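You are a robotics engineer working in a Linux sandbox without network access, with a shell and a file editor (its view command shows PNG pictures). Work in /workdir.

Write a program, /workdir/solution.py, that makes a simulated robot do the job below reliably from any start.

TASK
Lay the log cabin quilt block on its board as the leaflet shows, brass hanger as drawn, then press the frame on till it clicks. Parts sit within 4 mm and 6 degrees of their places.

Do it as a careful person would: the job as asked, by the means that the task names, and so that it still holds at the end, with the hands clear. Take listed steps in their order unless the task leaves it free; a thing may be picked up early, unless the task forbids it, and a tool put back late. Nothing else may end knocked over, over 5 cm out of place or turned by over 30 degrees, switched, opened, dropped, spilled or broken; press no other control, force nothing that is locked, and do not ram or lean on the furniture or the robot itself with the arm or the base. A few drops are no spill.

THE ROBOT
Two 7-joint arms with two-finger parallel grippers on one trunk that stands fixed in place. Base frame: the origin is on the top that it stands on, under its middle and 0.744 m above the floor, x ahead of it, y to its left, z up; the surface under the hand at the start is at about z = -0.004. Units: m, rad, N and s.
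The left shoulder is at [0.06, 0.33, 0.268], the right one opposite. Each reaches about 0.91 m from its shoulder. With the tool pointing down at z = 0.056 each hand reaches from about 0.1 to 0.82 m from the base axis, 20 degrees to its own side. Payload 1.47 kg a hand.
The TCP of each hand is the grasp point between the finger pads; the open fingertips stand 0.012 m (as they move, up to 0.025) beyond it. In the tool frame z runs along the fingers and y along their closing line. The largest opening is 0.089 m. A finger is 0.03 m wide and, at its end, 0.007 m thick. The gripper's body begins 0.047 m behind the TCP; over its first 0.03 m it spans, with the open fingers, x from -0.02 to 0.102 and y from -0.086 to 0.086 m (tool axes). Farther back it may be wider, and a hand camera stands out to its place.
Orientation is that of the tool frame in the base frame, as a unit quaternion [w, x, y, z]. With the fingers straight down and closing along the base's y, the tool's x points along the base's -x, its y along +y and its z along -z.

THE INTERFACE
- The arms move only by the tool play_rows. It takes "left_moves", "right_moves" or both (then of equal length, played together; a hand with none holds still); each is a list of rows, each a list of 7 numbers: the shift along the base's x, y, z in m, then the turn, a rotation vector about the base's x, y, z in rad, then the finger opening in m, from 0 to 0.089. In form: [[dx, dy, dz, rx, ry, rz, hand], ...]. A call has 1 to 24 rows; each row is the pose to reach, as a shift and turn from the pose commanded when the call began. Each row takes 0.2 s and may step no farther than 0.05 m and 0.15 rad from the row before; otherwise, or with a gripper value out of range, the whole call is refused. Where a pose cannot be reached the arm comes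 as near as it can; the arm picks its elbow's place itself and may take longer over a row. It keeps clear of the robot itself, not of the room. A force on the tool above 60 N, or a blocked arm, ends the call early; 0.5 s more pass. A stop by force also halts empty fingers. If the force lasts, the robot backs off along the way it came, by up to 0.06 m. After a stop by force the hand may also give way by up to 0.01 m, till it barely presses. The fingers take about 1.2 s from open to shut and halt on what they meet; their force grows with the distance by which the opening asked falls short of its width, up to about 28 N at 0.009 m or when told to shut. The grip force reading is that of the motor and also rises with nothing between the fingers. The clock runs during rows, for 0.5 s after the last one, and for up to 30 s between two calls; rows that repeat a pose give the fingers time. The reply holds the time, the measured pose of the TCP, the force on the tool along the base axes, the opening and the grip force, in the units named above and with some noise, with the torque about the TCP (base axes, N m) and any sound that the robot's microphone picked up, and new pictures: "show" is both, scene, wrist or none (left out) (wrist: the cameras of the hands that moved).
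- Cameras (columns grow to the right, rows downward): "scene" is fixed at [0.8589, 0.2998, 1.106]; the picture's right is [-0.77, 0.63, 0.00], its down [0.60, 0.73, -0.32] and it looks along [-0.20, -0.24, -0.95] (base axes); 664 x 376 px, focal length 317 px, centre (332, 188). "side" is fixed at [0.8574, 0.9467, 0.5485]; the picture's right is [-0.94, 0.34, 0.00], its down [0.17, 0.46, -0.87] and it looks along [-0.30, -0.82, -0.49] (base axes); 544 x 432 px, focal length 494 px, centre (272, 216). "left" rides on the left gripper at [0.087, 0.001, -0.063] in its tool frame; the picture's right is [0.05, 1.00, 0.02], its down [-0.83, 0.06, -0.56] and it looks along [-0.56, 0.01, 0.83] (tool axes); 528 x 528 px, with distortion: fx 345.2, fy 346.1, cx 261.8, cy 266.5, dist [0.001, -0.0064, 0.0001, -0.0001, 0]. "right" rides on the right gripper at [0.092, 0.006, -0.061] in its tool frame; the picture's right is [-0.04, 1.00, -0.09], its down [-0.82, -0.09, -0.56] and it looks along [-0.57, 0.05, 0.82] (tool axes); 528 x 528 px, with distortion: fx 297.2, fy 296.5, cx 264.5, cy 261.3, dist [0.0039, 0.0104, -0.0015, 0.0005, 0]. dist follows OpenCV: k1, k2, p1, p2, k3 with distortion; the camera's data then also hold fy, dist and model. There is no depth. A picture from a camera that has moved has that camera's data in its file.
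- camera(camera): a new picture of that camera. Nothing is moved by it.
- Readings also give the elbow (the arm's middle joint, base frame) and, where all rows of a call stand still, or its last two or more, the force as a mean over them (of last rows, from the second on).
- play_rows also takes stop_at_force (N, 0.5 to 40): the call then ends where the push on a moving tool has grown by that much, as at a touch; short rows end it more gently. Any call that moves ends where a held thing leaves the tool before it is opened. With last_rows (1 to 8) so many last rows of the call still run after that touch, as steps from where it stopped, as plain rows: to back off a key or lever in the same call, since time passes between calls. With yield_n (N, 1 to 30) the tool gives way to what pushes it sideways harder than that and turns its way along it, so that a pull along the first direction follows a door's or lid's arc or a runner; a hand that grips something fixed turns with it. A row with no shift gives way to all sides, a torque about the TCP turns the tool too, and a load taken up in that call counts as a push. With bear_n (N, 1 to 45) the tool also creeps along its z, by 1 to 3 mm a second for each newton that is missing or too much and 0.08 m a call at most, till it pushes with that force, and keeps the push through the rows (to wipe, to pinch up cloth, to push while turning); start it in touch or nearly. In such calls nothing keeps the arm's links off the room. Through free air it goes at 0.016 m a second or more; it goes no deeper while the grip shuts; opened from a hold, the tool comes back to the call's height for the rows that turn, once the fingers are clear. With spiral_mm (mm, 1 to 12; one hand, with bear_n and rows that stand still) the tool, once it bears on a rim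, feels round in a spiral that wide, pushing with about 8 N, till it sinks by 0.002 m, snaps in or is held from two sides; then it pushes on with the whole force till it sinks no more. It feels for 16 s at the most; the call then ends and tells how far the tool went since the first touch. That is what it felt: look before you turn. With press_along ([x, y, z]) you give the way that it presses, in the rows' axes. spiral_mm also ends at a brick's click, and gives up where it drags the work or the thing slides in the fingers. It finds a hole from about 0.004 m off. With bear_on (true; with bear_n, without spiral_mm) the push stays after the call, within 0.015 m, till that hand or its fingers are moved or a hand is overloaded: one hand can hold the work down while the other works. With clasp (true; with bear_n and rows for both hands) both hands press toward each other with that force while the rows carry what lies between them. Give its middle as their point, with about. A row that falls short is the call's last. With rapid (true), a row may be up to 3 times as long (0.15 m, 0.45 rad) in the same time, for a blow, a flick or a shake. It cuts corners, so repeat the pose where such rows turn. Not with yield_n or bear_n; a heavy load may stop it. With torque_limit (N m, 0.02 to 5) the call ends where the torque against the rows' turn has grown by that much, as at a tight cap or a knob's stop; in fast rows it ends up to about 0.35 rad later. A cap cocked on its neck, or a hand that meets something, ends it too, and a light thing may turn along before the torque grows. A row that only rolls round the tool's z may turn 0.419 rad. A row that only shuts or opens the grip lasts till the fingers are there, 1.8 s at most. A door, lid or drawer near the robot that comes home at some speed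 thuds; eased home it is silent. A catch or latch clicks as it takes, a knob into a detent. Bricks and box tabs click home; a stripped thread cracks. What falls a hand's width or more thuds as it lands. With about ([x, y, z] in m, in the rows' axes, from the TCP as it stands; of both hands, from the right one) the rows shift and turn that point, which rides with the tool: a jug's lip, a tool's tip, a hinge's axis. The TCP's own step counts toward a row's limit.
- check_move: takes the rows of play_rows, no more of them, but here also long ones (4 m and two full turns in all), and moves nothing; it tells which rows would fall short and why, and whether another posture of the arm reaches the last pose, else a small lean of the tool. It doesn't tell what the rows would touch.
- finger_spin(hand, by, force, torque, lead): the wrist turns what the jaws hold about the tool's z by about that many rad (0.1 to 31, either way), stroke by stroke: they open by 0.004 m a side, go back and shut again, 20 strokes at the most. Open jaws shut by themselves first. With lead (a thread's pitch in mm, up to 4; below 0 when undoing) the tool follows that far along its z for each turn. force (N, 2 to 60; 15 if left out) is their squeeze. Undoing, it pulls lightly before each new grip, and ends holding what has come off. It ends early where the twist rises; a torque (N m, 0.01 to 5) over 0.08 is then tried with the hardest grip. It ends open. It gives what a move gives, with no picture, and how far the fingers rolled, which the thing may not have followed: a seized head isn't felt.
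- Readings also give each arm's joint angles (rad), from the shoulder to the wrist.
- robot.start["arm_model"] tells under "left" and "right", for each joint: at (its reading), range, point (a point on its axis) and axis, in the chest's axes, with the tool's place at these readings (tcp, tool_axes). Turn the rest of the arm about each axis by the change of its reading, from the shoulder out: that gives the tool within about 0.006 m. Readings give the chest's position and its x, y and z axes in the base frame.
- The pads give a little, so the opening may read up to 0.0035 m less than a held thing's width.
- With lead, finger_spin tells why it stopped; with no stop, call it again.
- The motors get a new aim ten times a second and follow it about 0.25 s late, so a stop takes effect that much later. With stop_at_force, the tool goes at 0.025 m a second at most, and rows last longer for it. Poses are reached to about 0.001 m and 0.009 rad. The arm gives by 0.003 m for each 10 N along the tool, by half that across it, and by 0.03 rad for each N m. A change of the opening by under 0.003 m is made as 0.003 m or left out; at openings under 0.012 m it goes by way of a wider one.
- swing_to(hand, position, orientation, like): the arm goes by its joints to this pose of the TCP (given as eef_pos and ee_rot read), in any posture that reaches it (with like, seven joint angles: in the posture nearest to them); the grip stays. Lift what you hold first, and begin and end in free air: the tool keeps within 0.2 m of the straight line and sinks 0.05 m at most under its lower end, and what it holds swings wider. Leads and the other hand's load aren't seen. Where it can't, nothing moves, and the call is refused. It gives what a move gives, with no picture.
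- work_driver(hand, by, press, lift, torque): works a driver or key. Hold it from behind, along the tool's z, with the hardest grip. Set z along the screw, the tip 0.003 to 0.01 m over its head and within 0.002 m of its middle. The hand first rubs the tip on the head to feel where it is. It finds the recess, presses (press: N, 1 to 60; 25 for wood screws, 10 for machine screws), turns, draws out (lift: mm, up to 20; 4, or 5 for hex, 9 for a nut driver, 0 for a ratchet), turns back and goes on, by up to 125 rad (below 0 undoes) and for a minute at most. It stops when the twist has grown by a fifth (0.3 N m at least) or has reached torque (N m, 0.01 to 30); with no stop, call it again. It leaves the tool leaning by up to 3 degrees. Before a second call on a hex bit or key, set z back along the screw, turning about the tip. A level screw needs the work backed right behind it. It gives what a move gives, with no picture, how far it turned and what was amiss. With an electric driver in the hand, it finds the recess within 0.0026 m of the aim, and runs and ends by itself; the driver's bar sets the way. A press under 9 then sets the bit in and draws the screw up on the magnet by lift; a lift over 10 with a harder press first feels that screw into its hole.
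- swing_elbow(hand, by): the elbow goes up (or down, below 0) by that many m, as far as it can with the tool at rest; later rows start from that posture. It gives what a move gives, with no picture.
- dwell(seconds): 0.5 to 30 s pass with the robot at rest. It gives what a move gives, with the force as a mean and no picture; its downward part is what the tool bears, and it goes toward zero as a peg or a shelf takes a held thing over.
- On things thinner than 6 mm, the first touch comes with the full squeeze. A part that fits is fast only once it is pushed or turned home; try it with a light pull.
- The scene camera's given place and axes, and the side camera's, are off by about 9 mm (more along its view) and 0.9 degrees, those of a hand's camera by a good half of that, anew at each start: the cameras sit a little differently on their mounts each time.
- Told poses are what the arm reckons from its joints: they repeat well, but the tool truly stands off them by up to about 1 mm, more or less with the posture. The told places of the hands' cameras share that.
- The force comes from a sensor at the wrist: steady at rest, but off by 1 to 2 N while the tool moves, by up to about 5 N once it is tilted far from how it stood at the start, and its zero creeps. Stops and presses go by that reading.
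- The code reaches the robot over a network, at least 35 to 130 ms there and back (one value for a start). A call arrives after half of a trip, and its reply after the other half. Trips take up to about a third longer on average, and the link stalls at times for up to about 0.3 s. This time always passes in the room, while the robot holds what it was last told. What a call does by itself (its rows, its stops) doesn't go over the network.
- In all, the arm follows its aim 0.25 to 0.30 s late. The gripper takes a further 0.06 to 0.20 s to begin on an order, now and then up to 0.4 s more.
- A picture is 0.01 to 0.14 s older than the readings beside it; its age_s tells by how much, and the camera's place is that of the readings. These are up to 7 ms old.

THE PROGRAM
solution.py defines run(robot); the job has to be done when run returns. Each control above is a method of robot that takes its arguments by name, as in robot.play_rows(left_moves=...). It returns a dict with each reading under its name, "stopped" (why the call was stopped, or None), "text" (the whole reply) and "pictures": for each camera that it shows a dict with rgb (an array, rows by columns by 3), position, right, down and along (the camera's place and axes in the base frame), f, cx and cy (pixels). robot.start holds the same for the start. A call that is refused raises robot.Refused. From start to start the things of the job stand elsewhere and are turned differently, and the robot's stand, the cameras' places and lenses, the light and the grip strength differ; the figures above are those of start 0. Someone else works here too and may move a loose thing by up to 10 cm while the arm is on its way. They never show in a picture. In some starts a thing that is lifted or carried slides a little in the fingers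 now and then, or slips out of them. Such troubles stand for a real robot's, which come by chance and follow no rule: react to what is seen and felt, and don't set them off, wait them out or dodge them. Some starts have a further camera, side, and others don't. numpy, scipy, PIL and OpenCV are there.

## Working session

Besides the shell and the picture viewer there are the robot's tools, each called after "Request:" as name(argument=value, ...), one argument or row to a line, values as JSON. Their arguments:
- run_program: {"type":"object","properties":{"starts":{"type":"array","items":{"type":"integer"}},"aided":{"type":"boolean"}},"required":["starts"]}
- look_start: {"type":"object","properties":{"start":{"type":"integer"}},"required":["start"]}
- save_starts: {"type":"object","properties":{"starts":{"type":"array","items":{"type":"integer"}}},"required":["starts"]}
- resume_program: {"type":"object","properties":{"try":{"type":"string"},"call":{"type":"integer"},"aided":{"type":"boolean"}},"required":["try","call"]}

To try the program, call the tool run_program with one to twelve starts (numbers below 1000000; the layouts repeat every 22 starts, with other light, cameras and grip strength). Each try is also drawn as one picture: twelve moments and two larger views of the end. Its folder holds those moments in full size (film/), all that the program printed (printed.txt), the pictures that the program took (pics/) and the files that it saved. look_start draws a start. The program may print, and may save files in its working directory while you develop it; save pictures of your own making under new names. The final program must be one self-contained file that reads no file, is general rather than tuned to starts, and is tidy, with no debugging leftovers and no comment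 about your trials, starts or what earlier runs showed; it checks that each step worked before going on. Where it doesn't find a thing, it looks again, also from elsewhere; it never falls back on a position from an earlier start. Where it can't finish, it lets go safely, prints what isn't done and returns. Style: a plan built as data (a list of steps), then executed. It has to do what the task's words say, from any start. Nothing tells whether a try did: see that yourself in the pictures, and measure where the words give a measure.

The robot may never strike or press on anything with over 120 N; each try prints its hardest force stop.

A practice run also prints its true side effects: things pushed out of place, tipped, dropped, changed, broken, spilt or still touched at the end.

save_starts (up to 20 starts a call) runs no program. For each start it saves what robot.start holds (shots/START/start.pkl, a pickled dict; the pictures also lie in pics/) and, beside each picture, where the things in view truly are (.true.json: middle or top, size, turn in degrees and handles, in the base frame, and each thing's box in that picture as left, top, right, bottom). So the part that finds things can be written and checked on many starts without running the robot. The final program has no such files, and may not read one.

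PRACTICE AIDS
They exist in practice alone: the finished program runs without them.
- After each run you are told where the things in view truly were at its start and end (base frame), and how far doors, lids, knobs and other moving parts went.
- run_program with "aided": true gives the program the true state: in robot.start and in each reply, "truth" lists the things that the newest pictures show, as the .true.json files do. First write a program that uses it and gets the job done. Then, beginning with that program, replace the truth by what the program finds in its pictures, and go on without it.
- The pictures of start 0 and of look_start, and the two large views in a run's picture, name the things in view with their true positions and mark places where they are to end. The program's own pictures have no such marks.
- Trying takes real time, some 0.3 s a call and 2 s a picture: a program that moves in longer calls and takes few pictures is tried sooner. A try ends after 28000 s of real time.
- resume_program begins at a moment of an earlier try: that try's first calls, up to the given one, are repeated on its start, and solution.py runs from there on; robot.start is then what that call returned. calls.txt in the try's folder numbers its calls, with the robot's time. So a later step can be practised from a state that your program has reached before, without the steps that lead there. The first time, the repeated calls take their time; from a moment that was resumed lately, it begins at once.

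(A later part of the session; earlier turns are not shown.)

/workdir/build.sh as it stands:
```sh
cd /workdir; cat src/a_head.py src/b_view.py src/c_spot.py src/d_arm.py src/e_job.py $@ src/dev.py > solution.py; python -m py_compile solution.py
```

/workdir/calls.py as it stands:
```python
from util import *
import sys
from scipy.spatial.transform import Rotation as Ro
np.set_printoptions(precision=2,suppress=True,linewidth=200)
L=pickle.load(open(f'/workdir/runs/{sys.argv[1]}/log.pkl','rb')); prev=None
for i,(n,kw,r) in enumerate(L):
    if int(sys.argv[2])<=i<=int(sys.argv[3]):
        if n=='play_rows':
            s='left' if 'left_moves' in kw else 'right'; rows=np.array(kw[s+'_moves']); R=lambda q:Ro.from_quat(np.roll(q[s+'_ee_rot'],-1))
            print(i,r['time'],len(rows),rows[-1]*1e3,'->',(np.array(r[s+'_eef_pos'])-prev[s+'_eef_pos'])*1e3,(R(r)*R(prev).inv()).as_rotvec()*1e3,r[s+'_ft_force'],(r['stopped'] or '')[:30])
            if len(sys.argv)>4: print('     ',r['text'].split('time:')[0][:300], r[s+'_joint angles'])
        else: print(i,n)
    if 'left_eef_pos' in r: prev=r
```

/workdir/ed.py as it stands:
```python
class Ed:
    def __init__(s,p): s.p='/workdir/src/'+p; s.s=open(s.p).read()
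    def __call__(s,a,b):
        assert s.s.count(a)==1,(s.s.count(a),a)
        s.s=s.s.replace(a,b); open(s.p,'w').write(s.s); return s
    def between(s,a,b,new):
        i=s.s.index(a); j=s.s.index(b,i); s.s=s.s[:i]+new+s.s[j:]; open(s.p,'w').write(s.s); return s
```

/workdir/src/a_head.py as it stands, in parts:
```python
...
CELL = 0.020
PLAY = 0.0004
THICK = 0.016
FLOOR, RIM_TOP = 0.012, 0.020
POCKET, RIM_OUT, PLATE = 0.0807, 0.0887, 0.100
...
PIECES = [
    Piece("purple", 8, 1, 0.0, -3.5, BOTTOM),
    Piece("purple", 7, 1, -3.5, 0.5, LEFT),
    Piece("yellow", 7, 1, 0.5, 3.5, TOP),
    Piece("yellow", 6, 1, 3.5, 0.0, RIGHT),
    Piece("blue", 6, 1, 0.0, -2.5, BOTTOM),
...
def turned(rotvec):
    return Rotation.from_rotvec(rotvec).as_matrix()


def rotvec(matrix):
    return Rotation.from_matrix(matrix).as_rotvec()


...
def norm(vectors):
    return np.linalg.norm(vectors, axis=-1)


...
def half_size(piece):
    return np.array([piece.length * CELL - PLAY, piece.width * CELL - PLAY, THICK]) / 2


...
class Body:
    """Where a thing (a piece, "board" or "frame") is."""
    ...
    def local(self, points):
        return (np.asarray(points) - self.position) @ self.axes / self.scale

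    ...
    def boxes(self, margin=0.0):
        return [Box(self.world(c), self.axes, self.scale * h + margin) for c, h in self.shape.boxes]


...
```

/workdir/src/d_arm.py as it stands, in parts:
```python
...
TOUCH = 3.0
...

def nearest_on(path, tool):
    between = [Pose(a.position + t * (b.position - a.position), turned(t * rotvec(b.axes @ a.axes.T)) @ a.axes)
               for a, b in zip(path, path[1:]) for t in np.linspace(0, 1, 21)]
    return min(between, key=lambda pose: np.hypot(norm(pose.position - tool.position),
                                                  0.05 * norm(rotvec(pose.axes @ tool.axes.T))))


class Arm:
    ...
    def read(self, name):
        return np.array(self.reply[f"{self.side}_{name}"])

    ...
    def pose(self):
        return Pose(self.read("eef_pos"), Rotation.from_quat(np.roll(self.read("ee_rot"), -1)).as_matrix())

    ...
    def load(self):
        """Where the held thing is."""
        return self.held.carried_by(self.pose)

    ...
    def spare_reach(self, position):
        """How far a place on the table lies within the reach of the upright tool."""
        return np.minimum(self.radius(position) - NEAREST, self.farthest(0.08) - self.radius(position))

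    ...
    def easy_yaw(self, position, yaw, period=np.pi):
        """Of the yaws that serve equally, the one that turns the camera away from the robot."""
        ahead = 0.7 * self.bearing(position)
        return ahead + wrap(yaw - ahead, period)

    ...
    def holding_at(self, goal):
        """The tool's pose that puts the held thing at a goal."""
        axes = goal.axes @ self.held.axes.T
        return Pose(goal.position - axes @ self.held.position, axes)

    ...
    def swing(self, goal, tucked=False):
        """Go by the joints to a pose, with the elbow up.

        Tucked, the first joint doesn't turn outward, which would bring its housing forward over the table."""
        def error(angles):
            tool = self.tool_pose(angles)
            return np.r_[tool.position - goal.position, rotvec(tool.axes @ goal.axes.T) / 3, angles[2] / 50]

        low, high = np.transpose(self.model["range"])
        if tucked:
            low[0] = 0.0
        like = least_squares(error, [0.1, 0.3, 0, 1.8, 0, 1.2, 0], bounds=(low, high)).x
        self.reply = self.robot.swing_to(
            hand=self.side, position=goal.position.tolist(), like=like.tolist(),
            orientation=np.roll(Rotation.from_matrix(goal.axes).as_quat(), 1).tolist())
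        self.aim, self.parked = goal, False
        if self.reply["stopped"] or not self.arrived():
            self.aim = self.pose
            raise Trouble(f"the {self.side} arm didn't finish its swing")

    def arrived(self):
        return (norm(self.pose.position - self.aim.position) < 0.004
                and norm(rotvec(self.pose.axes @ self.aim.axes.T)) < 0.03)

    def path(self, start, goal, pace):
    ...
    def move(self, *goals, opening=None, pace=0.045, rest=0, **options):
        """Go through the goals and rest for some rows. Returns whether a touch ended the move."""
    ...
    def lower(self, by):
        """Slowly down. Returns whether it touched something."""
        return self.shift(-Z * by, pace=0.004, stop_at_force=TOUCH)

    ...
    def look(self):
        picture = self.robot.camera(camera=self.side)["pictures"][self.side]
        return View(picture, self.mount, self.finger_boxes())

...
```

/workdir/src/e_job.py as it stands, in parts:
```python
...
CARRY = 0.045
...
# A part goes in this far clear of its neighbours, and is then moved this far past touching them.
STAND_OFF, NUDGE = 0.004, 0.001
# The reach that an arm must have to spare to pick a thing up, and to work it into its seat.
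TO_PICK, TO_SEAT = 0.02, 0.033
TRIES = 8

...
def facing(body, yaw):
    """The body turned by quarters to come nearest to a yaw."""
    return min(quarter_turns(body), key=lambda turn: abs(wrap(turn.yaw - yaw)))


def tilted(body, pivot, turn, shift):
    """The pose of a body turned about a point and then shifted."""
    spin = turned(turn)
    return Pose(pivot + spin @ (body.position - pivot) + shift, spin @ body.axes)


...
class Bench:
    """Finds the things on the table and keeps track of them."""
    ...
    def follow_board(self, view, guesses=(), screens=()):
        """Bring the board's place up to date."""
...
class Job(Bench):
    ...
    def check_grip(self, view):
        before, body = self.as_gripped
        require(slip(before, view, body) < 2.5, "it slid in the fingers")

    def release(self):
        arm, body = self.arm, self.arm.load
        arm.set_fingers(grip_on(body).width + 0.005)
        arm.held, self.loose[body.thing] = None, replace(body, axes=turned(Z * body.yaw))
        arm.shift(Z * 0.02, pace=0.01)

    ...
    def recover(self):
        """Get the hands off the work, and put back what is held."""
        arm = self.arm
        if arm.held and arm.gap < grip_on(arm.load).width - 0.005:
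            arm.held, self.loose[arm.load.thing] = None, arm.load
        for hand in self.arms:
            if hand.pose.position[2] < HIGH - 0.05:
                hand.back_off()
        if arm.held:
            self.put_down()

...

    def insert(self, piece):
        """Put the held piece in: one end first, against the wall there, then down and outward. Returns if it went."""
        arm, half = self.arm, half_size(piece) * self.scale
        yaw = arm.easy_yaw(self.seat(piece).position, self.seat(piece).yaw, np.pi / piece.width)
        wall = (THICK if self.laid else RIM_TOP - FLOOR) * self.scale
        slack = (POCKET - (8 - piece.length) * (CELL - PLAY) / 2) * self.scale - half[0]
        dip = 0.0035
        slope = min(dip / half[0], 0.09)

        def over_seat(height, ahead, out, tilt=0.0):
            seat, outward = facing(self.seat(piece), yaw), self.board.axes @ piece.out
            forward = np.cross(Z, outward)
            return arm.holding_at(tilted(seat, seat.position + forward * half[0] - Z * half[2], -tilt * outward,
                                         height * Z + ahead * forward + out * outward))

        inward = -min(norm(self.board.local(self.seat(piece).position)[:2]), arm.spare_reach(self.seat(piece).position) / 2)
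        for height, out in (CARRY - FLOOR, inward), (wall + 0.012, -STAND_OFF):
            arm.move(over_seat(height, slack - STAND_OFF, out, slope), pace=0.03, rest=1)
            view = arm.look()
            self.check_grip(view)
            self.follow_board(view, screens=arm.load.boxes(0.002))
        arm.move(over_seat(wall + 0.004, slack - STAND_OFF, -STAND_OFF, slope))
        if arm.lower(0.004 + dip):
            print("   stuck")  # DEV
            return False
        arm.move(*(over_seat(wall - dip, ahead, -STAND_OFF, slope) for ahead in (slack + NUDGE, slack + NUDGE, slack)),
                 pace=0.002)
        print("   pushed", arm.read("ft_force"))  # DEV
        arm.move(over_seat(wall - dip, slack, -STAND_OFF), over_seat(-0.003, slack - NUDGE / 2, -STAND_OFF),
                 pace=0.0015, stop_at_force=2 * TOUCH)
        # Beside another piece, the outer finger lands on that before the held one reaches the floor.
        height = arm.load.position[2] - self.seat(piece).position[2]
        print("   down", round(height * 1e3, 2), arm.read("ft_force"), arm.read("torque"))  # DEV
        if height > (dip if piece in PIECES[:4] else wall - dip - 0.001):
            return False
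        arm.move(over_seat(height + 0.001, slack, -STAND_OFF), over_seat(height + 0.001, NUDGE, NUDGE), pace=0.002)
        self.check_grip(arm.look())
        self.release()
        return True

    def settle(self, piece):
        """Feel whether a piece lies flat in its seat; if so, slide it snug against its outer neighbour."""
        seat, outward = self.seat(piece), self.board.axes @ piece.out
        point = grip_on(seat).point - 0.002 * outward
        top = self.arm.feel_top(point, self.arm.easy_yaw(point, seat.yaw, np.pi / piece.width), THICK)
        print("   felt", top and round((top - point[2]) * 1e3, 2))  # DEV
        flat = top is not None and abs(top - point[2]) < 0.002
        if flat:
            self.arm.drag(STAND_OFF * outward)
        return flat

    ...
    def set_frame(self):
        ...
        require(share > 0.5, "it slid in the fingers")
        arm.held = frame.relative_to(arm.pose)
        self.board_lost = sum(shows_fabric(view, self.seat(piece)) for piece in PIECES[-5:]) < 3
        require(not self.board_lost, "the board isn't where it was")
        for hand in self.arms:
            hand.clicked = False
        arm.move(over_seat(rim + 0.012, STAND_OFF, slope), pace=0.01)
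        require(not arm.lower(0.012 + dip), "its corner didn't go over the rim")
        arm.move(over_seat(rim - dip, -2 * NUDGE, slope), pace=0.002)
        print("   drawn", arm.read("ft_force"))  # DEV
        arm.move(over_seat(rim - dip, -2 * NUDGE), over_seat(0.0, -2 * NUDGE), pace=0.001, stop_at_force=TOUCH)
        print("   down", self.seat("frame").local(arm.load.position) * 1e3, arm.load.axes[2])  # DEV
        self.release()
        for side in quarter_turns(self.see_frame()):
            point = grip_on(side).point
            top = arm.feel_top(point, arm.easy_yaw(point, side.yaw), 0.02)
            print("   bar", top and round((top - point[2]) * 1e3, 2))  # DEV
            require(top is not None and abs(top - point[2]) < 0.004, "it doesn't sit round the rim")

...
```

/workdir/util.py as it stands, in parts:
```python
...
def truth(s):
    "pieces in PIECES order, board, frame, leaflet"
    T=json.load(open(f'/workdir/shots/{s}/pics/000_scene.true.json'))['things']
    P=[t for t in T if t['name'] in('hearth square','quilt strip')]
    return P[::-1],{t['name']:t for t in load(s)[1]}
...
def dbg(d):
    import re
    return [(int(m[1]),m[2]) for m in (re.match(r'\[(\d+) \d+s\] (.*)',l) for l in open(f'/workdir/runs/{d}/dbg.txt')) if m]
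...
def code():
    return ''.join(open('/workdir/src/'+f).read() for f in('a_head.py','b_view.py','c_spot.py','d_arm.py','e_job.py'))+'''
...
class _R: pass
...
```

```bash
cd /workdir && python - <<'E'
from ed import Ed
e=Ed('e_job.py')
e('arm.held, self.loose[arm.load.thing] = None, arm.load','self.loose[arm.held.thing] = replace(arm.load, axes=turned(Z * arm.load.yaw))\n            arm.held = None')
e('TRIES = 8','TRIES = 12')
e('STAND_OFF, NUDGE = 0.004, 0.001','STAND_OFF, NUDGE = 0.004, 0.0012')
e.between('''    def insert(self''','''    def settle''','''    def insert(self, piece):
        """Put the held piece in: one end first, against the wall there, then down and outward. Returns if it went."""
        arm, half = self.arm, half_size(piece) * self.scale
        yaw = arm.easy_yaw(self.seat(piece).position, self.seat(piece).yaw, np.pi / piece.width)
        wall = (THICK if self.laid else RIM_TOP - FLOOR) * self.scale
        slack = (POCKET - (8 - piece.length) * (CELL - PLAY) / 2) * self.scale - half[0]
        dipped, slope = wall - DIP, min(DIP / half[0], 0.09)

        def over_seat(height, ahead, out=-STAND_OFF, tilt=0.0):
            seat, outward = facing(self.seat(piece), yaw), self.board.axes @ piece.out
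            forward = np.cross(Z, outward)
            return arm.holding_at(tilted(seat, seat.position + forward * half[0] - Z * half[2], -tilt * outward,
                                         height * Z + ahead * forward + out * outward))

        inward = -min(norm(self.board.local(self.seat(piece).position)[:2]), arm.spare_reach(self.seat(piece).position) / 2)
        for height, out in (CARRY - FLOOR, inward), (wall + 0.012, -STAND_OFF):
            arm.move(over_seat(height, slack - STAND_OFF, out, slope), pace=0.03, rest=1)
            view = arm.look()
            self.check_grip(view)
            self.follow_board(view, screens=arm.load.boxes(0.002))
        arm.move(over_seat(wall + 0.004, slack - STAND_OFF, tilt=slope))
        if arm.lower(0.004 + DIP):
            print("   stuck")  # DEV
            return False
        arm.move(over_seat(dipped, slack + NUDGE, tilt=slope), pace=0.002, rest=1)
        touching = slack + NUDGE - (arm.aim.position - arm.pose.position) @ np.cross(Z, self.board.axes @ piece.out)
        print("   pushed", arm.read("ft_force"), round((touching - slack) * 1e3, 2))  # DEV
        # An end that rubs on its way down jams, so it backs off first: by a middling, a wide or a narrow gap.
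        for gap in slack * np.array([1.1, 1.7, 0.4]):
            ahead = touching - gap
            arm.move(over_seat(dipped, ahead, tilt=slope), pace=0.002)
            arm.move(over_seat(dipped, ahead), over_seat(-0.003, ahead), pace=0.0015, stop_at_force=TOUCH)
            height = arm.load.position[2] - self.seat(piece).position[2]
            print("   down", round(height * 1e3, 2), arm.read("ft_force"), arm.read("torque"), round((arm.aim.position - arm.pose.position) @ np.cross(Z, self.board.axes @ piece.out) * 1e3, 2))  # DEV
            # Beside another piece, the outer finger lands on that before the held one reaches the floor.
            if height < dipped - 0.003:
                break
        if height > dipped + 0.0008:
            return False
        arm.move(over_seat(height + 0.001, ahead), over_seat(height + 0.001, ahead, NUDGE), pace=0.002)
        self.check_grip(arm.look())
        self.release()
        return True

''')
e('''# The reach that an arm must have''','''DIP = 0.0035
# The reach that an arm must have''')
e('''        arm.move(over_seat(rim - dip, -2 * NUDGE, slope), pace=0.002)''','''        arm.move(over_seat(rim - dip, -0.0018, slope), pace=0.002)''')
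e('over_seat(rim - dip, -2 * NUDGE), over_seat(0.0, -2 * NUDGE)','over_seat(rim - dip, -0.0018), over_seat(0.0, -0.0018)')
e=Ed('d_arm.py')
e('''        if self.reply["stopped"] or not self.arrived():''','''        if self.reply["stopped"] or not self.arrived(within=0.015):''')
e('''    def arrived(self):
        return (norm(self.pose.position - self.aim.position) < 0.004
                and norm(rotvec(self.pose.axes @ self.aim.axes.T)) < 0.03)
''','''    def arrived(self, within=0.004):
        return distance(self.pose, self.aim) < within
''')
e('''def nearest_on(path, tool):''','''def distance(a, b):
    """Between two poses, with a turn counted by how far it moves a strip's end."""
    return np.hypot(norm(a.position - b.position), 0.07 * norm(rotvec(a.axes @ b.axes.T)))


def nearest_on(path, tool):''')
e('''    return min(between, key=lambda pose: np.hypot(norm(pose.position - tool.position),
                                                  0.05 * norm(rotvec(pose.axes @ tool.axes.T))))''','''    return min(between, key=lambda pose: distance(pose, tool))''')
E
sh build.sh
```

```text
(no output)
```

Request:
run_program(
  starts=[0,18,5,19,8,1],
  aided=true,
)

```text
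start 0: the program ran to its end; ended at 1363 s after 940 calls; force stops 0; side effects: none; picture: runs/019_start0/film.png
truly, at the start (base frame, m): hearth square middle [0.629, -0.373, 0.009], turned 26.0 degrees; quilt strip middle [0.536, 0.537, 0.005], turned -121.0 degrees; quilt strip middle [0.636, 0.264, 0.008], turned 119.0 degrees; quilt strip middle [0.522, -0.21, 0.009], turned -82.0 degrees; quilt strip middle [0.683, -0.257, 0.009], turned -101.0 degrees; quilt strip middle [0.457, -0.383, 0.009], turned 87.0 degrees; quilt strip middle [0.695, -0.376, 0.009], turned -68.0 degrees; quilt strip middle [0.447, -0.23, 0.009], turned 99.0 degrees; quilt strip middle [0.523, -0.334, 0.009], turned -88.0 degrees; quilt strip middle [0.633, 0.384, 0.008], turned -83.0 degrees; quilt strip middle [0.628, -0.253, 0.009], turned -88.0 degrees; quilt strip middle [0.587, 0.298, 0.008], turned -97.0 degrees; quilt strip middle [0.562, -0.308, 0.009], turned -91.0 degrees; block frame middle [0.444, 0.367, 0.012], turned -94.0 degrees; backing board middle [0.501, 0.002, 0.007], turned 93.0 degrees; leaflet middle [0.25, -0.281, 0.129], turned 99.0 degrees
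truly, at the end (base frame, m): hearth square middle [0.52, 0.005, 0.017], turned 3.0 degrees; quilt strip middle [0.518, 0.038, 0.017], turned -176.0 degrees; quilt strip middle [0.486, 0.013, 0.017], turned 94.0 degrees; quilt strip middle [0.511, -0.028, 0.017], turned -176.0 degrees; quilt strip middle [0.552, 0.007, 0.017], turned -86.0 degrees; quilt strip middle [0.515, 0.059, 0.017], turned -176.0 degrees; quilt strip middle [0.465, 0.011, 0.017], turned 94.0 degrees; quilt strip middle [0.513, -0.049, 0.017], turned 4.0 degrees; quilt strip middle [0.573, 0.009, 0.017], turned 94.0 degrees; quilt strip middle [0.515, 0.079, 0.017], turned 4.0 degrees; quilt strip middle [0.445, 0.01, 0.017], turned -86.0 degrees; quilt strip middle [0.515, -0.07, 0.017], turned -176.0 degrees; quilt strip middle [0.594, 0.011, 0.017], turned -86.0 degrees; block frame middle [0.52, 0.005, 0.021], turned -86.0 degrees; yellow t-shirt middle [0.191, 0.472, 0.028], its own corners (two of the hem, then the upper outer ends) [[0.27, 0.484, -0.002], [0.199, 0.468, -0.002], [0.133, 0.565, -0.003], [0.253, 0.4, -0.003]], the middle of its top edge [0.106, 0.486, 0.001], 20% lying open
MB 318 real 1565 13 [940 1363s] The block is laid and the frame has clicked on.

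start 18: the program ran to its end; ended at 1416 s after 1022 calls; force stops 0; side effects: none; picture: runs/019_start18/film.png
truly, at the start (base frame, m): hearth square middle [0.577, -0.162, 0.005], turned -116.0 degrees; quilt strip middle [0.542, 0.613, 0.005], turned 99.0 degrees; quilt strip middle [0.462, -0.008, 0.005], turned -76.0 degrees; quilt strip middle [0.571, 0.446, 0.005], turned 90.0 degrees; quilt strip middle [0.401, -0.138, 0.005], turned -93.0 degrees; quilt strip middle [0.619, -0.016, 0.005], turned 90.0 degrees; quilt strip middle [0.426, -0.025, 0.005], turned 98.0 degrees; quilt strip middle [0.636, -0.127, 0.005], turned 81.0 degrees; quilt strip middle [0.474, -0.12, 0.005], turned -94.0 degrees; quilt strip middle [0.584, 0.563, 0.005], turned -84.0 degrees; quilt strip middle [0.561, -0.043, 0.005], turned -84.0 degrees; quilt strip middle [0.53, 0.496, 0.005], turned -89.0 degrees; quilt strip middle [0.524, -0.079, 0.005], turned -89.0 degrees; block frame middle [0.405, 0.532, 0.008], turned -89.0 degrees; strip tray middle [0.524, -0.079, -0.002], turned 91.0 degrees; leaflet middle [0.249, -0.178, 0.124], turned 95.0 degrees
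truly, at the end (base frame, m): hearth square middle [0.518, 0.241, 0.013], turned 18.0 degrees; quilt strip middle [0.509, 0.272, 0.013], turned 17.0 degrees; quilt strip middle [0.484, 0.24, 0.013], turned -73.0 degrees; quilt strip middle [0.519, 0.207, 0.013], turned 17.0 degrees; quilt strip middle [0.549, 0.25, 0.013], turned -73.0 degrees; quilt strip middle [0.502, 0.292, 0.013], turned -163.0 degrees; quilt strip middle [0.464, 0.234, 0.013], turned 107.0 degrees; quilt strip middle [0.525, 0.186, 0.013], turned 17.0 degrees; quilt strip middle [0.569, 0.256, 0.013], turned -73.0 degrees; quilt strip middle [0.496, 0.312, 0.013], turned -163.0 degrees; quilt strip middle [0.444, 0.228, 0.013], turned -73.0 degrees; quilt strip middle [0.53, 0.166, 0.013], turned -163.0 degrees; quilt strip middle [0.589, 0.262, 0.013], turned -73.0 degrees; block frame middle [0.518, 0.241, 0.017], turned -73.0 degrees; yellow t-shirt middle [0.143, 0.664, 0.024], its own corners (two of the hem, then the upper outer ends) [[0.221, 0.675, -0.007], [0.15, 0.661, -0.007], [0.086, 0.759, -0.007], [0.203, 0.592, -0.007]], the middle of its top edge [0.057, 0.68, -0.003], 20% lying open; frame tray middle [0.452, 0.532, -0.002], turned 91.0 degrees
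MB 317 real 1620 11 [1022 1416s] The block is laid and the frame has clicked on.

start 5: the program ran to its end; ended at 1268 s after 848 calls; force stops 1, the hardest at 116 N; side effects: none; picture: runs/019_start5/film.png
truly, at the start (base frame, m): hearth square middle [0.56, -0.402, 0.009], turned -102.0 degrees; quilt strip middle [0.619, 0.418, 0.009], turned -62.0 degrees; quilt strip middle [0.456, -0.232, 0.009], turned 16.0 degrees; quilt strip middle [0.679, 0.254, 0.009], turned 83.0 degrees; quilt strip middle [0.596, -0.25, 0.009], turned 86.0 degrees; quilt strip middle [0.393, -0.356, 0.009], turned 96.0 degrees; quilt strip middle [0.61, -0.355, 0.009], turned -81.0 degrees; quilt strip middle [0.388, -0.239, 0.014], turned 100.0 degrees; quilt strip middle [0.456, -0.357, 0.009], turned 96.0 degrees; quilt strip middle [0.69, 0.387, 0.009], turned 73.0 degrees; quilt strip middle [0.631, 0.305, 0.009], turned -91.0 degrees; quilt strip middle [0.556, -0.25, 0.009], turned 92.0 degrees; quilt strip middle [0.514, -0.347, 0.009], turned 88.0 degrees; block frame middle [0.493, 0.318, 0.013], turned -96.0 degrees; leaflet middle [0.223, -0.327, 0.13], turned 85.0 degrees; strip tray middle [0.51, -0.301, 0.003], turned 89.0 degrees
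truly, at the end (base frame, m): hearth square middle [0.531, 0.016, 0.017], turned -48.0 degrees; quilt strip middle [0.553, 0.035, 0.017], turned -48.0 degrees; quilt strip middle [0.518, 0.044, 0.017], turned 42.0 degrees; quilt strip middle [0.502, 0.003, 0.017], turned -48.0 degrees; quilt strip middle [0.55, -0.006, 0.017], turned 42.0 degrees; quilt strip middle [0.567, 0.048, 0.017], turned 133.0 degrees; quilt strip middle [0.504, 0.058, 0.017], turned 42.0 degrees; quilt strip middle [0.487, -0.01, 0.017], turned -48.0 degrees; quilt strip middle [0.563, -0.02, 0.017], turned -138.0 degrees; quilt strip middle [0.581, 0.061, 0.017], turned -48.0 degrees; quilt strip middle [0.492, 0.073, 0.017], turned 42.0 degrees; quilt strip middle [0.473, -0.023, 0.017], turned -48.0 degrees; quilt strip middle [0.576, -0.035, 0.017], turned 42.0 degrees; block frame middle [0.53, 0.016, 0.02], turned -138.0 degrees; yellow t-shirt middle [0.256, 0.495, 0.029], its own corners (two of the hem, then the upper outer ends) [[0.335, 0.493, -0.001], [0.263, 0.491, -0.001], [0.215, 0.598, -0.001], [0.304, 0.414, -0.001]], the middle of its top edge [0.174, 0.525, 0.003], 20% lying open
MB 317 real 1438 9 [848 1268s] The block is laid and the frame has clicked on.

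start 19: the program ran to its end; ended at 962 s after 708 calls; force stops 0; side effects: none; picture: runs/019_start19/film.png
truly, at the start (base frame, m): hearth square middle [0.281, -0.669, 0.008], turned -96.0 degrees; quilt strip middle [0.346, 0.273, 0.005], turned -179.0 degrees; quilt strip middle [0.221, -0.486, 0.008], turned -91.0 degrees; quilt strip middle [0.345, 0.023, 0.009], turned -88.0 degrees; quilt strip middle [0.351, -0.481, 0.008], turned 83.0 degrees; quilt strip middle [0.145, -0.601, 0.008], turned 93.0 degrees; quilt strip middle [0.165, -0.482, 0.008], turned -66.0 degrees; quilt strip middle [0.344, -0.643, 0.008], turned 75.0 degrees; quilt strip middle [0.207, -0.595, 0.008], turned 78.0 degrees; quilt strip middle [0.329, 0.142, 0.009], turned -66.0 degrees; quilt strip middle [0.295, -0.51, 0.008], turned 83.0 degrees; quilt strip middle [0.297, 0.063, 0.009], turned -81.0 degrees; quilt strip middle [0.252, -0.554, 0.008], turned -97.0 degrees; block frame middle [0.16, 0.086, 0.012], turned -86.0 degrees; leaflet middle [-0.077, -0.618, 0.13], turned 88.0 degrees; backing board middle [0.291, -0.215, 0.007], turned 125.0 degrees
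truly, at the end (base frame, m): hearth square middle [0.304, -0.208, 0.016], turned -54.0 degrees; quilt strip middle [0.287, -0.185, 0.016], turned -144.0 degrees; quilt strip middle [0.274, -0.218, 0.016], turned -54.0 degrees; quilt strip middle [0.314, -0.237, 0.016], turned -144.0 degrees; quilt strip middle [0.327, -0.191, 0.016], turned 126.0 degrees; quilt strip middle [0.276, -0.17, 0.016], turned -144.0 degrees; quilt strip middle [0.26, -0.229, 0.016], turned -54.0 degrees; quilt strip middle [0.324, -0.252, 0.016], turned -144.0 degrees; quilt strip middle [0.342, -0.18, 0.016], turned 126.0 degrees; quilt strip middle [0.265, -0.155, 0.016], turned 36.0 degrees; quilt strip middle [0.245, -0.24, 0.016], turned 126.0 degrees; quilt strip middle [0.336, -0.267, 0.016], turned -144.0 degrees; quilt strip middle [0.357, -0.169, 0.016], turned -54.0 degrees; block frame middle [0.304, -0.208, 0.019], turned -53.0 degrees; strip tray middle [0.252, -0.554, 0.003], turned 83.0 degrees
MB 321 real 1121 3 [708 962s] The block is laid and the frame has clicked on.

start 8: the program ran to its end; ended at 1172 s after 821 calls; force stops 0; side effects: none; picture: runs/019_start8/film.png
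truly, at the start (base frame, m): hearth square middle [0.575, -0.185, 0.008], turned 1.0 degrees; quilt strip middle [0.549, 0.712, 0.004], turned -13.0 degrees; quilt strip middle [0.698, 0.417, 0.008], turned 74.0 degrees; quilt strip middle [0.503, 0.007, 0.008], turned -85.0 degrees; quilt strip middle [0.649, -0.068, 0.008], turned -115.0 degrees; quilt strip middle [0.447, -0.159, 0.008], turned -1.0 degrees; quilt strip middle [0.455, -0.008, 0.008], turned 101.0 degrees; quilt strip middle [0.627, -0.167, 0.008], turned 82.0 degrees; quilt strip middle [0.69, 0.572, 0.008], turned -87.0 degrees; quilt strip middle [0.486, -0.251, 0.004], turned -3.0 degrees; quilt strip middle [0.64, 0.471, 0.008], turned -98.0 degrees; quilt strip middle [0.606, -0.084, 0.008], turned -116.0 degrees; quilt strip middle [0.536, -0.095, 0.008], turned -104.0 degrees; block frame middle [0.51, 0.515, 0.011], turned -95.0 degrees; leaflet middle [0.235, -0.161, 0.129], turned 86.0 degrees; backing board middle [0.562, 0.242, 0.006], turned 70.0 degrees
truly, at the end (base frame, m): hearth square middle [0.578, 0.238, 0.016], turned 71.0 degrees; quilt strip middle [0.588, 0.266, 0.016], turned -18.0 degrees; quilt strip middle [0.552, 0.257, 0.016], turned 72.0 degrees; quilt strip middle [0.559, 0.213, 0.016], turned -18.0 degrees; quilt strip middle [0.605, 0.229, 0.016], turned -108.0 degrees; quilt strip middle [0.593, 0.285, 0.016], turned -18.0 degrees; quilt strip middle [0.535, 0.263, 0.016], turned -108.0 degrees; quilt strip middle [0.553, 0.195, 0.016], turned -18.0 degrees; quilt strip middle [0.624, 0.224, 0.016], turned -108.0 degrees; quilt strip middle [0.599, 0.303, 0.016], turned -18.0 degrees; quilt strip middle [0.516, 0.268, 0.016], turned -108.0 degrees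; quilt strip middle [0.547, 0.177, 0.016], turned -18.0 degrees; quilt strip middle [0.641, 0.217, 0.016], turned 72.0 degrees; block frame middle [0.577, 0.239, 0.019], turned -109.0 degrees; yellow t-shirt middle [0.251, 0.691, 0.028], its own corners (two of the hem, then the upper outer ends) [[0.33, 0.692, -0.002], [0.258, 0.686, -0.002], [0.205, 0.791, -0.003], [0.303, 0.612, -0.003]], the middle of its top edge [0.168, 0.716, 0.001], 20% lying open
MB 319 real 1317 3 [821 1172s] The block is laid and the frame has clicked on.

start 1: the program ran to its end; ended at 650 s after 409 calls; force stops 0; side effects: none; picture: runs/019_start1/film.png
truly, at the start (base frame, m): hearth square middle [0.64, -0.298, 0.011], turned 131.0 degrees; quilt strip middle [0.614, 0.565, 0.007], turned 12.0 degrees; quilt strip middle [0.496, -0.156, 0.011], turned 75.0 degrees; quilt strip middle [0.698, 0.315, 0.011], turned 98.0 degrees; quilt strip middle [0.648, -0.186, 0.011], turned 94.0 degrees; quilt strip middle [0.448, -0.29, 0.011], turned -81.0 degrees; quilt strip middle [0.701, -0.403, 0.007], turned -174.0 degrees; quilt strip middle [0.448, -0.173, 0.011], turned -87.0 degrees; quilt strip middle [0.506, -0.297, 0.011], turned -78.0 degrees; quilt strip middle [0.696, 0.431, 0.011], turned -95.0 degrees; quilt strip middle [0.652, 0.347, 0.011], turned -91.0 degrees; quilt strip middle [0.595, -0.2, 0.011], turned 90.0 degrees; quilt strip middle [0.551, -0.223, 0.011], turned -81.0 degrees; block frame middle [0.517, 0.391, 0.014], turned -91.0 degrees; strip tray middle [0.548, -0.239, 0.004], turned 91.0 degrees; leaflet middle [0.226, -0.301, 0.131], turned 86.0 degrees
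truly, at the end (base frame, m): hearth square middle [0.64, -0.298, 0.011], turned 131.0 degrees; quilt strip middle [0.614, 0.565, 0.007], turned 12.0 degrees; quilt strip middle [0.496, -0.156, 0.011], turned 75.0 degrees; quilt strip middle [0.698, 0.315, 0.011], turned 98.0 degrees; quilt strip middle [0.648, -0.186, 0.011], turned 94.0 degrees; quilt strip middle [0.448, -0.29, 0.011], turned -81.0 degrees; quilt strip middle [0.701, -0.403, 0.007], turned -174.0 degrees; quilt strip middle [0.448, -0.173, 0.011], turned -87.0 degrees; quilt strip middle [0.506, -0.297, 0.011], turned -78.0 degrees; quilt strip middle [0.696, 0.431, 0.011], turned -95.0 degrees; quilt strip middle [0.652, 0.347, 0.011], turned -91.0 degrees; quilt strip middle [0.595, -0.2, 0.011], turned 90.0 degrees; quilt strip middle [0.498, -0.084, 0.007], turned 0.0 degrees; block frame middle [0.517, 0.391, 0.014], turned -91.0 degrees; yellow t-shirt middle [0.26, 0.535, 0.03], its own corners (two of the hem, then the upper outer ends) [[0.339, 0.539, 0.0], [0.267, 0.531, -0.001], [0.213, 0.635, -0.001], [0.313, 0.458, -0.001]], the middle of its top edge [0.177, 0.56, 0.003], 20% lying open
MB 320 real 769 12 [409 650s] Not done: lay the purple 8 x 1 piece; lay the purple 7 x 1
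```

```bash
cd /workdir; cat > tro.sh <<'E'
for r in runs/$1_*; do echo == $r; grep -E "Couldn" $r/dbg.txt | sed -e "s/Couldn't //; s/ piece yet//; s/lay the //; s/; the commanded.*//" | cut -c1-200; done
E
sh tro.sh 019
```

```text
== runs/019_start0
[122 198s] purple 7 x 1: it slid in the fingers
[145 238s] purple 7 x 1: it slid in the fingers
[208 323s] yellow 7 x 1: it slid in the fingers
[271 415s] yellow 6 x 1: it slid in the fingers
[533 758s] teal 3 x 1: it slid in the fingers
[596 850s] cream 3 x 1: it slid in the fingers
[658 933s] cream 2 x 1: it slid in the fingers
[682 972s] cream 2 x 1: it slid in the fingers
[706 1010s] cream 2 x 1: it slid in the fingers
[730 1050s] cream 2 x 1: it slid in the fingers
[754 1088s] cream 2 x 1: it slid in the fingers
[807 1165s] red 2 x 2: nothing was felt there
[825 1188s] red 2 x 2: it slid in the fingers
== runs/019_start1
[109 188s] purple 8 x 1: the right arm didn't arrive (stopped in row 11 (right hand): the arm was blocked (upper arm on something outside)
[136 230s] purple 8 x 1: the right arm didn't arrive (stopped in row 11 (right hand): the arm was blocked (upper arm on something outside)
[163 272s] purple 8 x 1: the right arm didn't arrive (stopped in row 11 (right hand): the arm was blocked (upper arm on something outside)
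[189 311s] purple 8 x 1: the right arm didn't arrive (stopped in row 11 (right hand): the arm was blocked (upper arm on something outside)
[216 352s] purple 8 x 1: the right arm didn't arrive (stopped in row 11 (right hand): the arm was blocked (upper arm on something outside)
[243 394s] purple 8 x 1: the right arm didn't arrive (stopped in row 11 (right hand): the arm was blocked (upper arm on something outside)
[269 433s] purple 8 x 1: the right arm didn't arrive (it fell short)
[296 474s] purple 8 x 1: the right arm didn't arrive (it fell short)
[322 512s] purple 8 x 1: the right arm didn't arrive (it fell short)
[348 553s] purple 8 x 1: the right arm didn't arrive (it fell short)
[374 594s] purple 8 x 1: the right arm didn't arrive (it fell short)
[400 632s] purple 8 x 1: the right arm didn't arrive (it fell short)
== runs/019_start18
[120 183s] purple 7 x 1: the fingers had no room beside it
[410 565s] pink 4 x 1: it slid in the fingers
[446 616s] pink 4 x 1: it slid in the fingers
[478 662s] pink 4 x 1: it slid in the fingers
[510 705s] pink 4 x 1: it slid in the fingers
[542 751s] pink 4 x 1: it slid in the fingers
[574 795s] pink 4 x 1: it slid in the fingers
[606 838s] pink 4 x 1: it slid in the fingers
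[629 873s] pink 4 x 1: it slid in the fingers
[662 920s] pink 4 x 1: it slid in the fingers
[799 1101s] cream 3 x 1: it slid in the fingers
== runs/019_start19
[70 123s] purple 8 x 1: it slid in the fingers
[212 304s] yellow 6 x 1: it slid in the fingers
[550 728s] cream 2 x 1: it slid in the fingers
== runs/019_start5
[112 192s] purple 7 x 1: it slid in the fingers
[299 471s] blue 5 x 1: the right arm didn't arrive (stopped in row 8 (right hand): the held thing left the tool
[324 502s] blue 5 x 1: the fingers had no room beside it
[455 677s] teal 4 x 1: it slid in the fingers
[557 828s] cream 3 x 1: it slid in the fingers
[582 865s] cream 3 x 1: it slid in the fingers
[650 958s] cream 2 x 1: the left arm didn't arrive (stopped in row 5 (left hand): the force on the tool passed its limit at 116 N (the readings are from after the stop)
[675 989s] cream 2 x 1: the fingers had no room beside it
[778 1138s] set the frame on yet: its corner didn't go over the rim
== runs/019_start8
[156 244s] yellow 7 x 1: it slid in the fingers
[180 284s] yellow 7 x 1: it slid in the fingers
[504 730s] teal 4 x 1: it isn't under the fingers
```

```bash
cd /workdir && cat > d.sh <<'E'
awk -v a=$2 -v b=$3 '{n=substr($1,2)+0; if(n>=a&&n<=b)print}' runs/$1/dbg.txt | cut -c1-${4:-150}
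E
sh d.sh 019_start5 633 680; python calls.py 019_start5 645 653 v; sh d.sh 019_start1 57 112; python calls.py 019_start1 106 110 v
```

```text
[634 939s]    top 1.67 4.01
[637 942s]    hover 0.67 0.63 [0.9994 0.2291 0.    ] 0.0023
[644 951s]    room False
[650 958s] Couldn't lay the cream 2 x 1 piece yet: the left arm didn't arrive (stopped in row 5 (left hand): the force on the tool passed its limit at
[651 959s] LAY cream 2 x 1 piece
[654 962s]    close left 1.0 [0.6146 0.4104 0.0078] [-3.3495 -7.9715 -0.2302]
[658 969s]    top 1.84 3.95
[661 972s]    hover 0.72 0.66 [0.6387 1.0505 0.    ] -0.0016
[668 981s]    room False
[675 989s] Couldn't lay the cream 2 x 1 piece yet: the fingers had no room beside it
[676 991s] LAY cream 2 x 1 piece
[678 996s]    close left 1.0 [0.6245 0.4122 0.0076] [ 9.9266  1.8045 -0.2054]
645 951.7 2 [ 0.  0. 46.  0.  0.  0.  0.] -> [-0.8  0.1 45.9] [-2.74 -0.69  0.  ] [-0.1, 0.5, -0.8] 
       [-0.173, 0.545, 0.009, 1.738, -0.009, 0.86, -1.241]
646 952.6 1 [-16.28  -8.69   0.     0.     0.     0.     0.  ] -> [-15.5  -8.5  -0.4] [0. 0. 0.] [-0.1, 0.6, -0.2] 
       [-0.166, 0.494, 0.012, 1.82, -0.01, 0.827, -1.229]
647 953.6 1 [  0.   0. -30.   0.   0.   0.   0.] -> [ -0.7   0.1 -29.9] [0. 0. 0.] [-0.3, 0.4, -0.6] 
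       [-0.168, 0.546, 0.012, 1.834, -0.012, 0.763, -1.229]
648 955.1 4 [  0.   0. -16.   0.   0.   0.   0.] -> [ 1.   0.  -7.9] [ 2.74  0.69 -0.  ] [-0.4, 0.2, 0.7] stopped in row 4 (left hand): 
       [-0.168, 0.564, 0.012, 1.833, -0.014, 0.747, -1.227]
649 956.1 2 [ 0.  0. -2.  0.  0.  0.  0.] -> [0. 0. 0.] [0. 0. 0.] [-2.2, -0.2, 3.8] 
       [-0.168, 0.564, 0.012, 1.833, -0.014, 0.747, -1.227]
650 957.6 6 [9.7  5.18 0.   0.   0.   0.   0.  ] -> [3.6 0.7 0.1] [-2.75 -0.68 -2.74] [-0.3, 0.6, 0.1] stopped in row 5 (left hand): 
       [-0.169, 0.574, 0.014, 1.813, -0.014, 0.757, -1.229]
651 959.3 5 [ 0.  0. 45.  0.  0.  0.  0.] -> [ 0.3 -0.2 44.8] [ 0.   -0.    2.74] [-0.3, 0.6, -0.7] 
       [-0.169, 0.494, 0.017, 1.796, -0.014, 0.852, -1.227]
652 960.2 1 [ 0.    0.    1.44 -0.   -0.    0.    0.  ] -> [-0.1 -0.1  2.2] [0. 0. 0.] [-0.1, 0.5, -0.6] 
       [-0.171, 0.492, 0.017, 1.794, -0.014, 0.857, -1.227]
653 962.1 6 [  3.1   -5.97  58.    -0.62  -1.92 451.37  89.  ] -> [ 3.5 -5.9 57.3] [  1.1   -2.95 446.72] [-0.1, 0.6, -0.4] 
       [-0.099, 0.417, -0.052, 1.731, 0.024, 0.993, -0.794]
[60 112s]    close right 1.0 [ 0.5502 -0.2215  0.0092] [1.0002 0.3459 2.8366]
[64 118s]    top 1.21 3.59
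[69 126s]    spot 0.06 (array([ 0.4911, -0.0796,  0.0063]), 0.0)
[75 139s]    hover 0.56 0.99 [ 0.615  -0.2551  0.    ] -0.0031
[78 144s]    gap 0.0212 0.021 8.3
[79 144s]    held 0.34 [-0.0115  0.0521  0.002 ] [-0.     -0.0025  0.0017] [-0.0402 -0.0557 25.1743]
[83 152s]    put [-0.2918  0.2974  0.4462]
[88 157s]    close right 0.42 [ 0.4909 -0.08    0.0128] [ 0.1041 -0.6433  6.1056]
[92 162s]    close right 1.0 [ 0.4908 -0.0795  0.0067] [0.7174 0.0081 0.1794]
[96 169s]    top 0.32 0.18
[99 172s]    spot 1.0 None
[103 179s]    hover 0.94 1.0 [-0.3575 -0.0063  0.    ] -0.0023
[106 183s]    gap 0.0212 0.021 8.1
[107 183s]    held 0.83 [0.5178 0.1931 0.1527] [-0.     -0.0055  0.0006] [ 0.3352 -0.2065 25.2197]
[109 188s] Couldn't lay the purple 8 x 1 piece yet: the right arm didn't arrive (stopped in row 11 (right hand): the arm was blocked (upper arm on som
106 182.9 3 [ 0.    0.    0.    0.    0.    0.   13.95] -> [-0.1 -0.1 -0.1] [ 0.  0. -8.] [0.4, 0.1, 0.5] 
       [0.3, 0.415, 0.229, 2.129, -0.159, 0.613, 0.646]
107 camera
108 184.3 3 [ 0.    0.   45.    0.    0.    0.   13.95] -> [-0.1  0.9 45.1] [0. 0. 0.] [0.3, -0.2, 0.1] 
       [0.284, 0.318, 0.251, 2.115, -0.115, 0.723, 0.618]
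109 187.9 12 [ 211.25  119.36    3.74  -33.81   38.09 1458.02   13.95] -> [181.2 101.1  14.3] [ -23.43   40.75 1263.97] [0.3, -0.2, -0.3] stopped in row 11 (right hand)
       [0.408, 1.152, 0.356, 0.668, -0.354, 1.395, -0.623]
110 189.5 5 [ 0.    0.   45.    0.    0.    0.   13.95] -> [ 0.6 -0.3 48.4] [ 1.91 -6.03  0.1 ] [0.3, -0.2, 0.1] 
       [0.469, 1.23, 0.337, 0.372, -0.34, 1.59, -0.668]
```

```bash
cd /workdir && sh d.sh 019_start1 0 56 | grep -E "board|mount"; cat > t_reach.py <<'E'
from util import *
exec(code())
for s in range(42):
    d,T=load(s); B=[t for t in T if t['name']=='backing board']
    if not B: print(s,'no board'); continue
    t=B[0]; r=_R(); r.start=d; j=Bench(r); sc=t['size'][0]/.2; ax=turned(Z*np.radians(t['yaw']))
    j.board=Body('board',np.array(t['centre'])-ax@[0,.012*sc,.01],ax,sc)
    sp=np.array([[a.spare_reach(j.seat(p).position) for p in PIECES] for a in j.arms])
    P,O=truth(s); pk=np.array([[a.spare_reach(np.array(t['centre'])) for t in P] for a in j.arms])
    print(s,j.board.position[:2].round(2),'centre',[int(a.spare_reach(j.board.position)*1e3) for a in j.arms],'seats min of best',int(sp.max(0).min()*1e3),'L',int(sp[0].min()*1e3),'R',int(sp[1].min()*1e3),'pick',int(pk.max(0).min()*1e3))
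E
python t_reach.py
```

```text
[22 31s] board 1.129137396812439 [0.6166 0.0496 0.    ]
[40 64s] mount [ 0.0033  0.0091  0.0007 -0.0064  0.0077 -0.0028] [ 0.618   0.0513 -0.0017] 1.0671402614223748 0.2892365941983915
[56 90s] mount [-0.0014 -0.0039  0.0011 -0.0033  0.0005 -0.0079] [ 0.6181  0.0513 -0.0017] 1.069125613587456 0.2635242717414374
0 [0.51 0.  ] centre [158, 155] seats min of best 98 L 98 R 91 pick 81
1 no board
2 [0.58 0.12] centre [161, 29] seats min of best 106 L 106 R -35 pick 60
3 [0.59 0.18] centre [166, -21] seats min of best 93 L 93 R -86 pick 35
4 [0.52 0.03] centre [164, 133] seats min of best 109 L 95 R 67 pick 92
5 no board
6 [0.51 0.09] centre [206, 102] seats min of best 135 L 135 R 38 pick 41
7 [ 0.58 -0.  ] centre [97, 100] seats min of best 69 L 22 R 34 pick 92
8 [0.57 0.24] centre [197, -47] seats min of best 130 L 130 R -110 pick 43
9 no board
10 [0.52 0.08] centre [198, 106] seats min of best 130 L 130 R 39 pick 84
11 [0.59 0.1 ] centre [142, 37] seats min of best 73 L 73 R -20 pick 25
12 no board
13 [0.58 0.05] centre [125, 69] seats min of best 58 L 58 R 12 pick 76
14 [0.51 0.05] centre [190, 131] seats min of best 132 L 132 R 71 pick 125
15 no board
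16 no board
17 [0.53 0.03] centre [158, 122] seats min of best 93 L 93 R 70 pick 65
18 no board
19 [ 0.3  -0.21] centre [128, 114] seats min of best 110 L 61 R 46 pick 29
20 [0.58 0.02] centre [108, 90] seats min of best 43 L 43 R 40 pick 72
21 [0.47 0.23] centre [272, 23] seats min of best 210 L 210 R -45 pick 31
22 [0.51 0.  ] centre [158, 155] seats min of best 98 L 98 R 91 pick 81
23 no board
24 [0.58 0.12] centre [161, 29] seats min of best 106 L 106 R -35 pick 60
25 no board
26 no board
27 no board
28 no board
29 no board
30 no board
31 [0.58 0.14] centre [166, 18] seats min of best 96 L 96 R -36 pick 69
32 no board
33 [0.59 0.1 ] centre [143, 37] seats min of best 73 L 73 R -20 pick 25
34 [0.57 0.17] centre [183, 2] seats min of best 129 L 129 R -70 pick 43
35 no board
36 no board
37 [0.55 0.1 ] centre [182, 67] seats min of best 121 L 121 R -4 pick 122
38 no board
39 [0.53 0.03] centre [158, 122] seats min of best 93 L 93 R 70 pick 65
40 no board
41 [ 0.3  -0.21] centre [128, 114] seats min of best 111 L 61 R 47 pick 29
```

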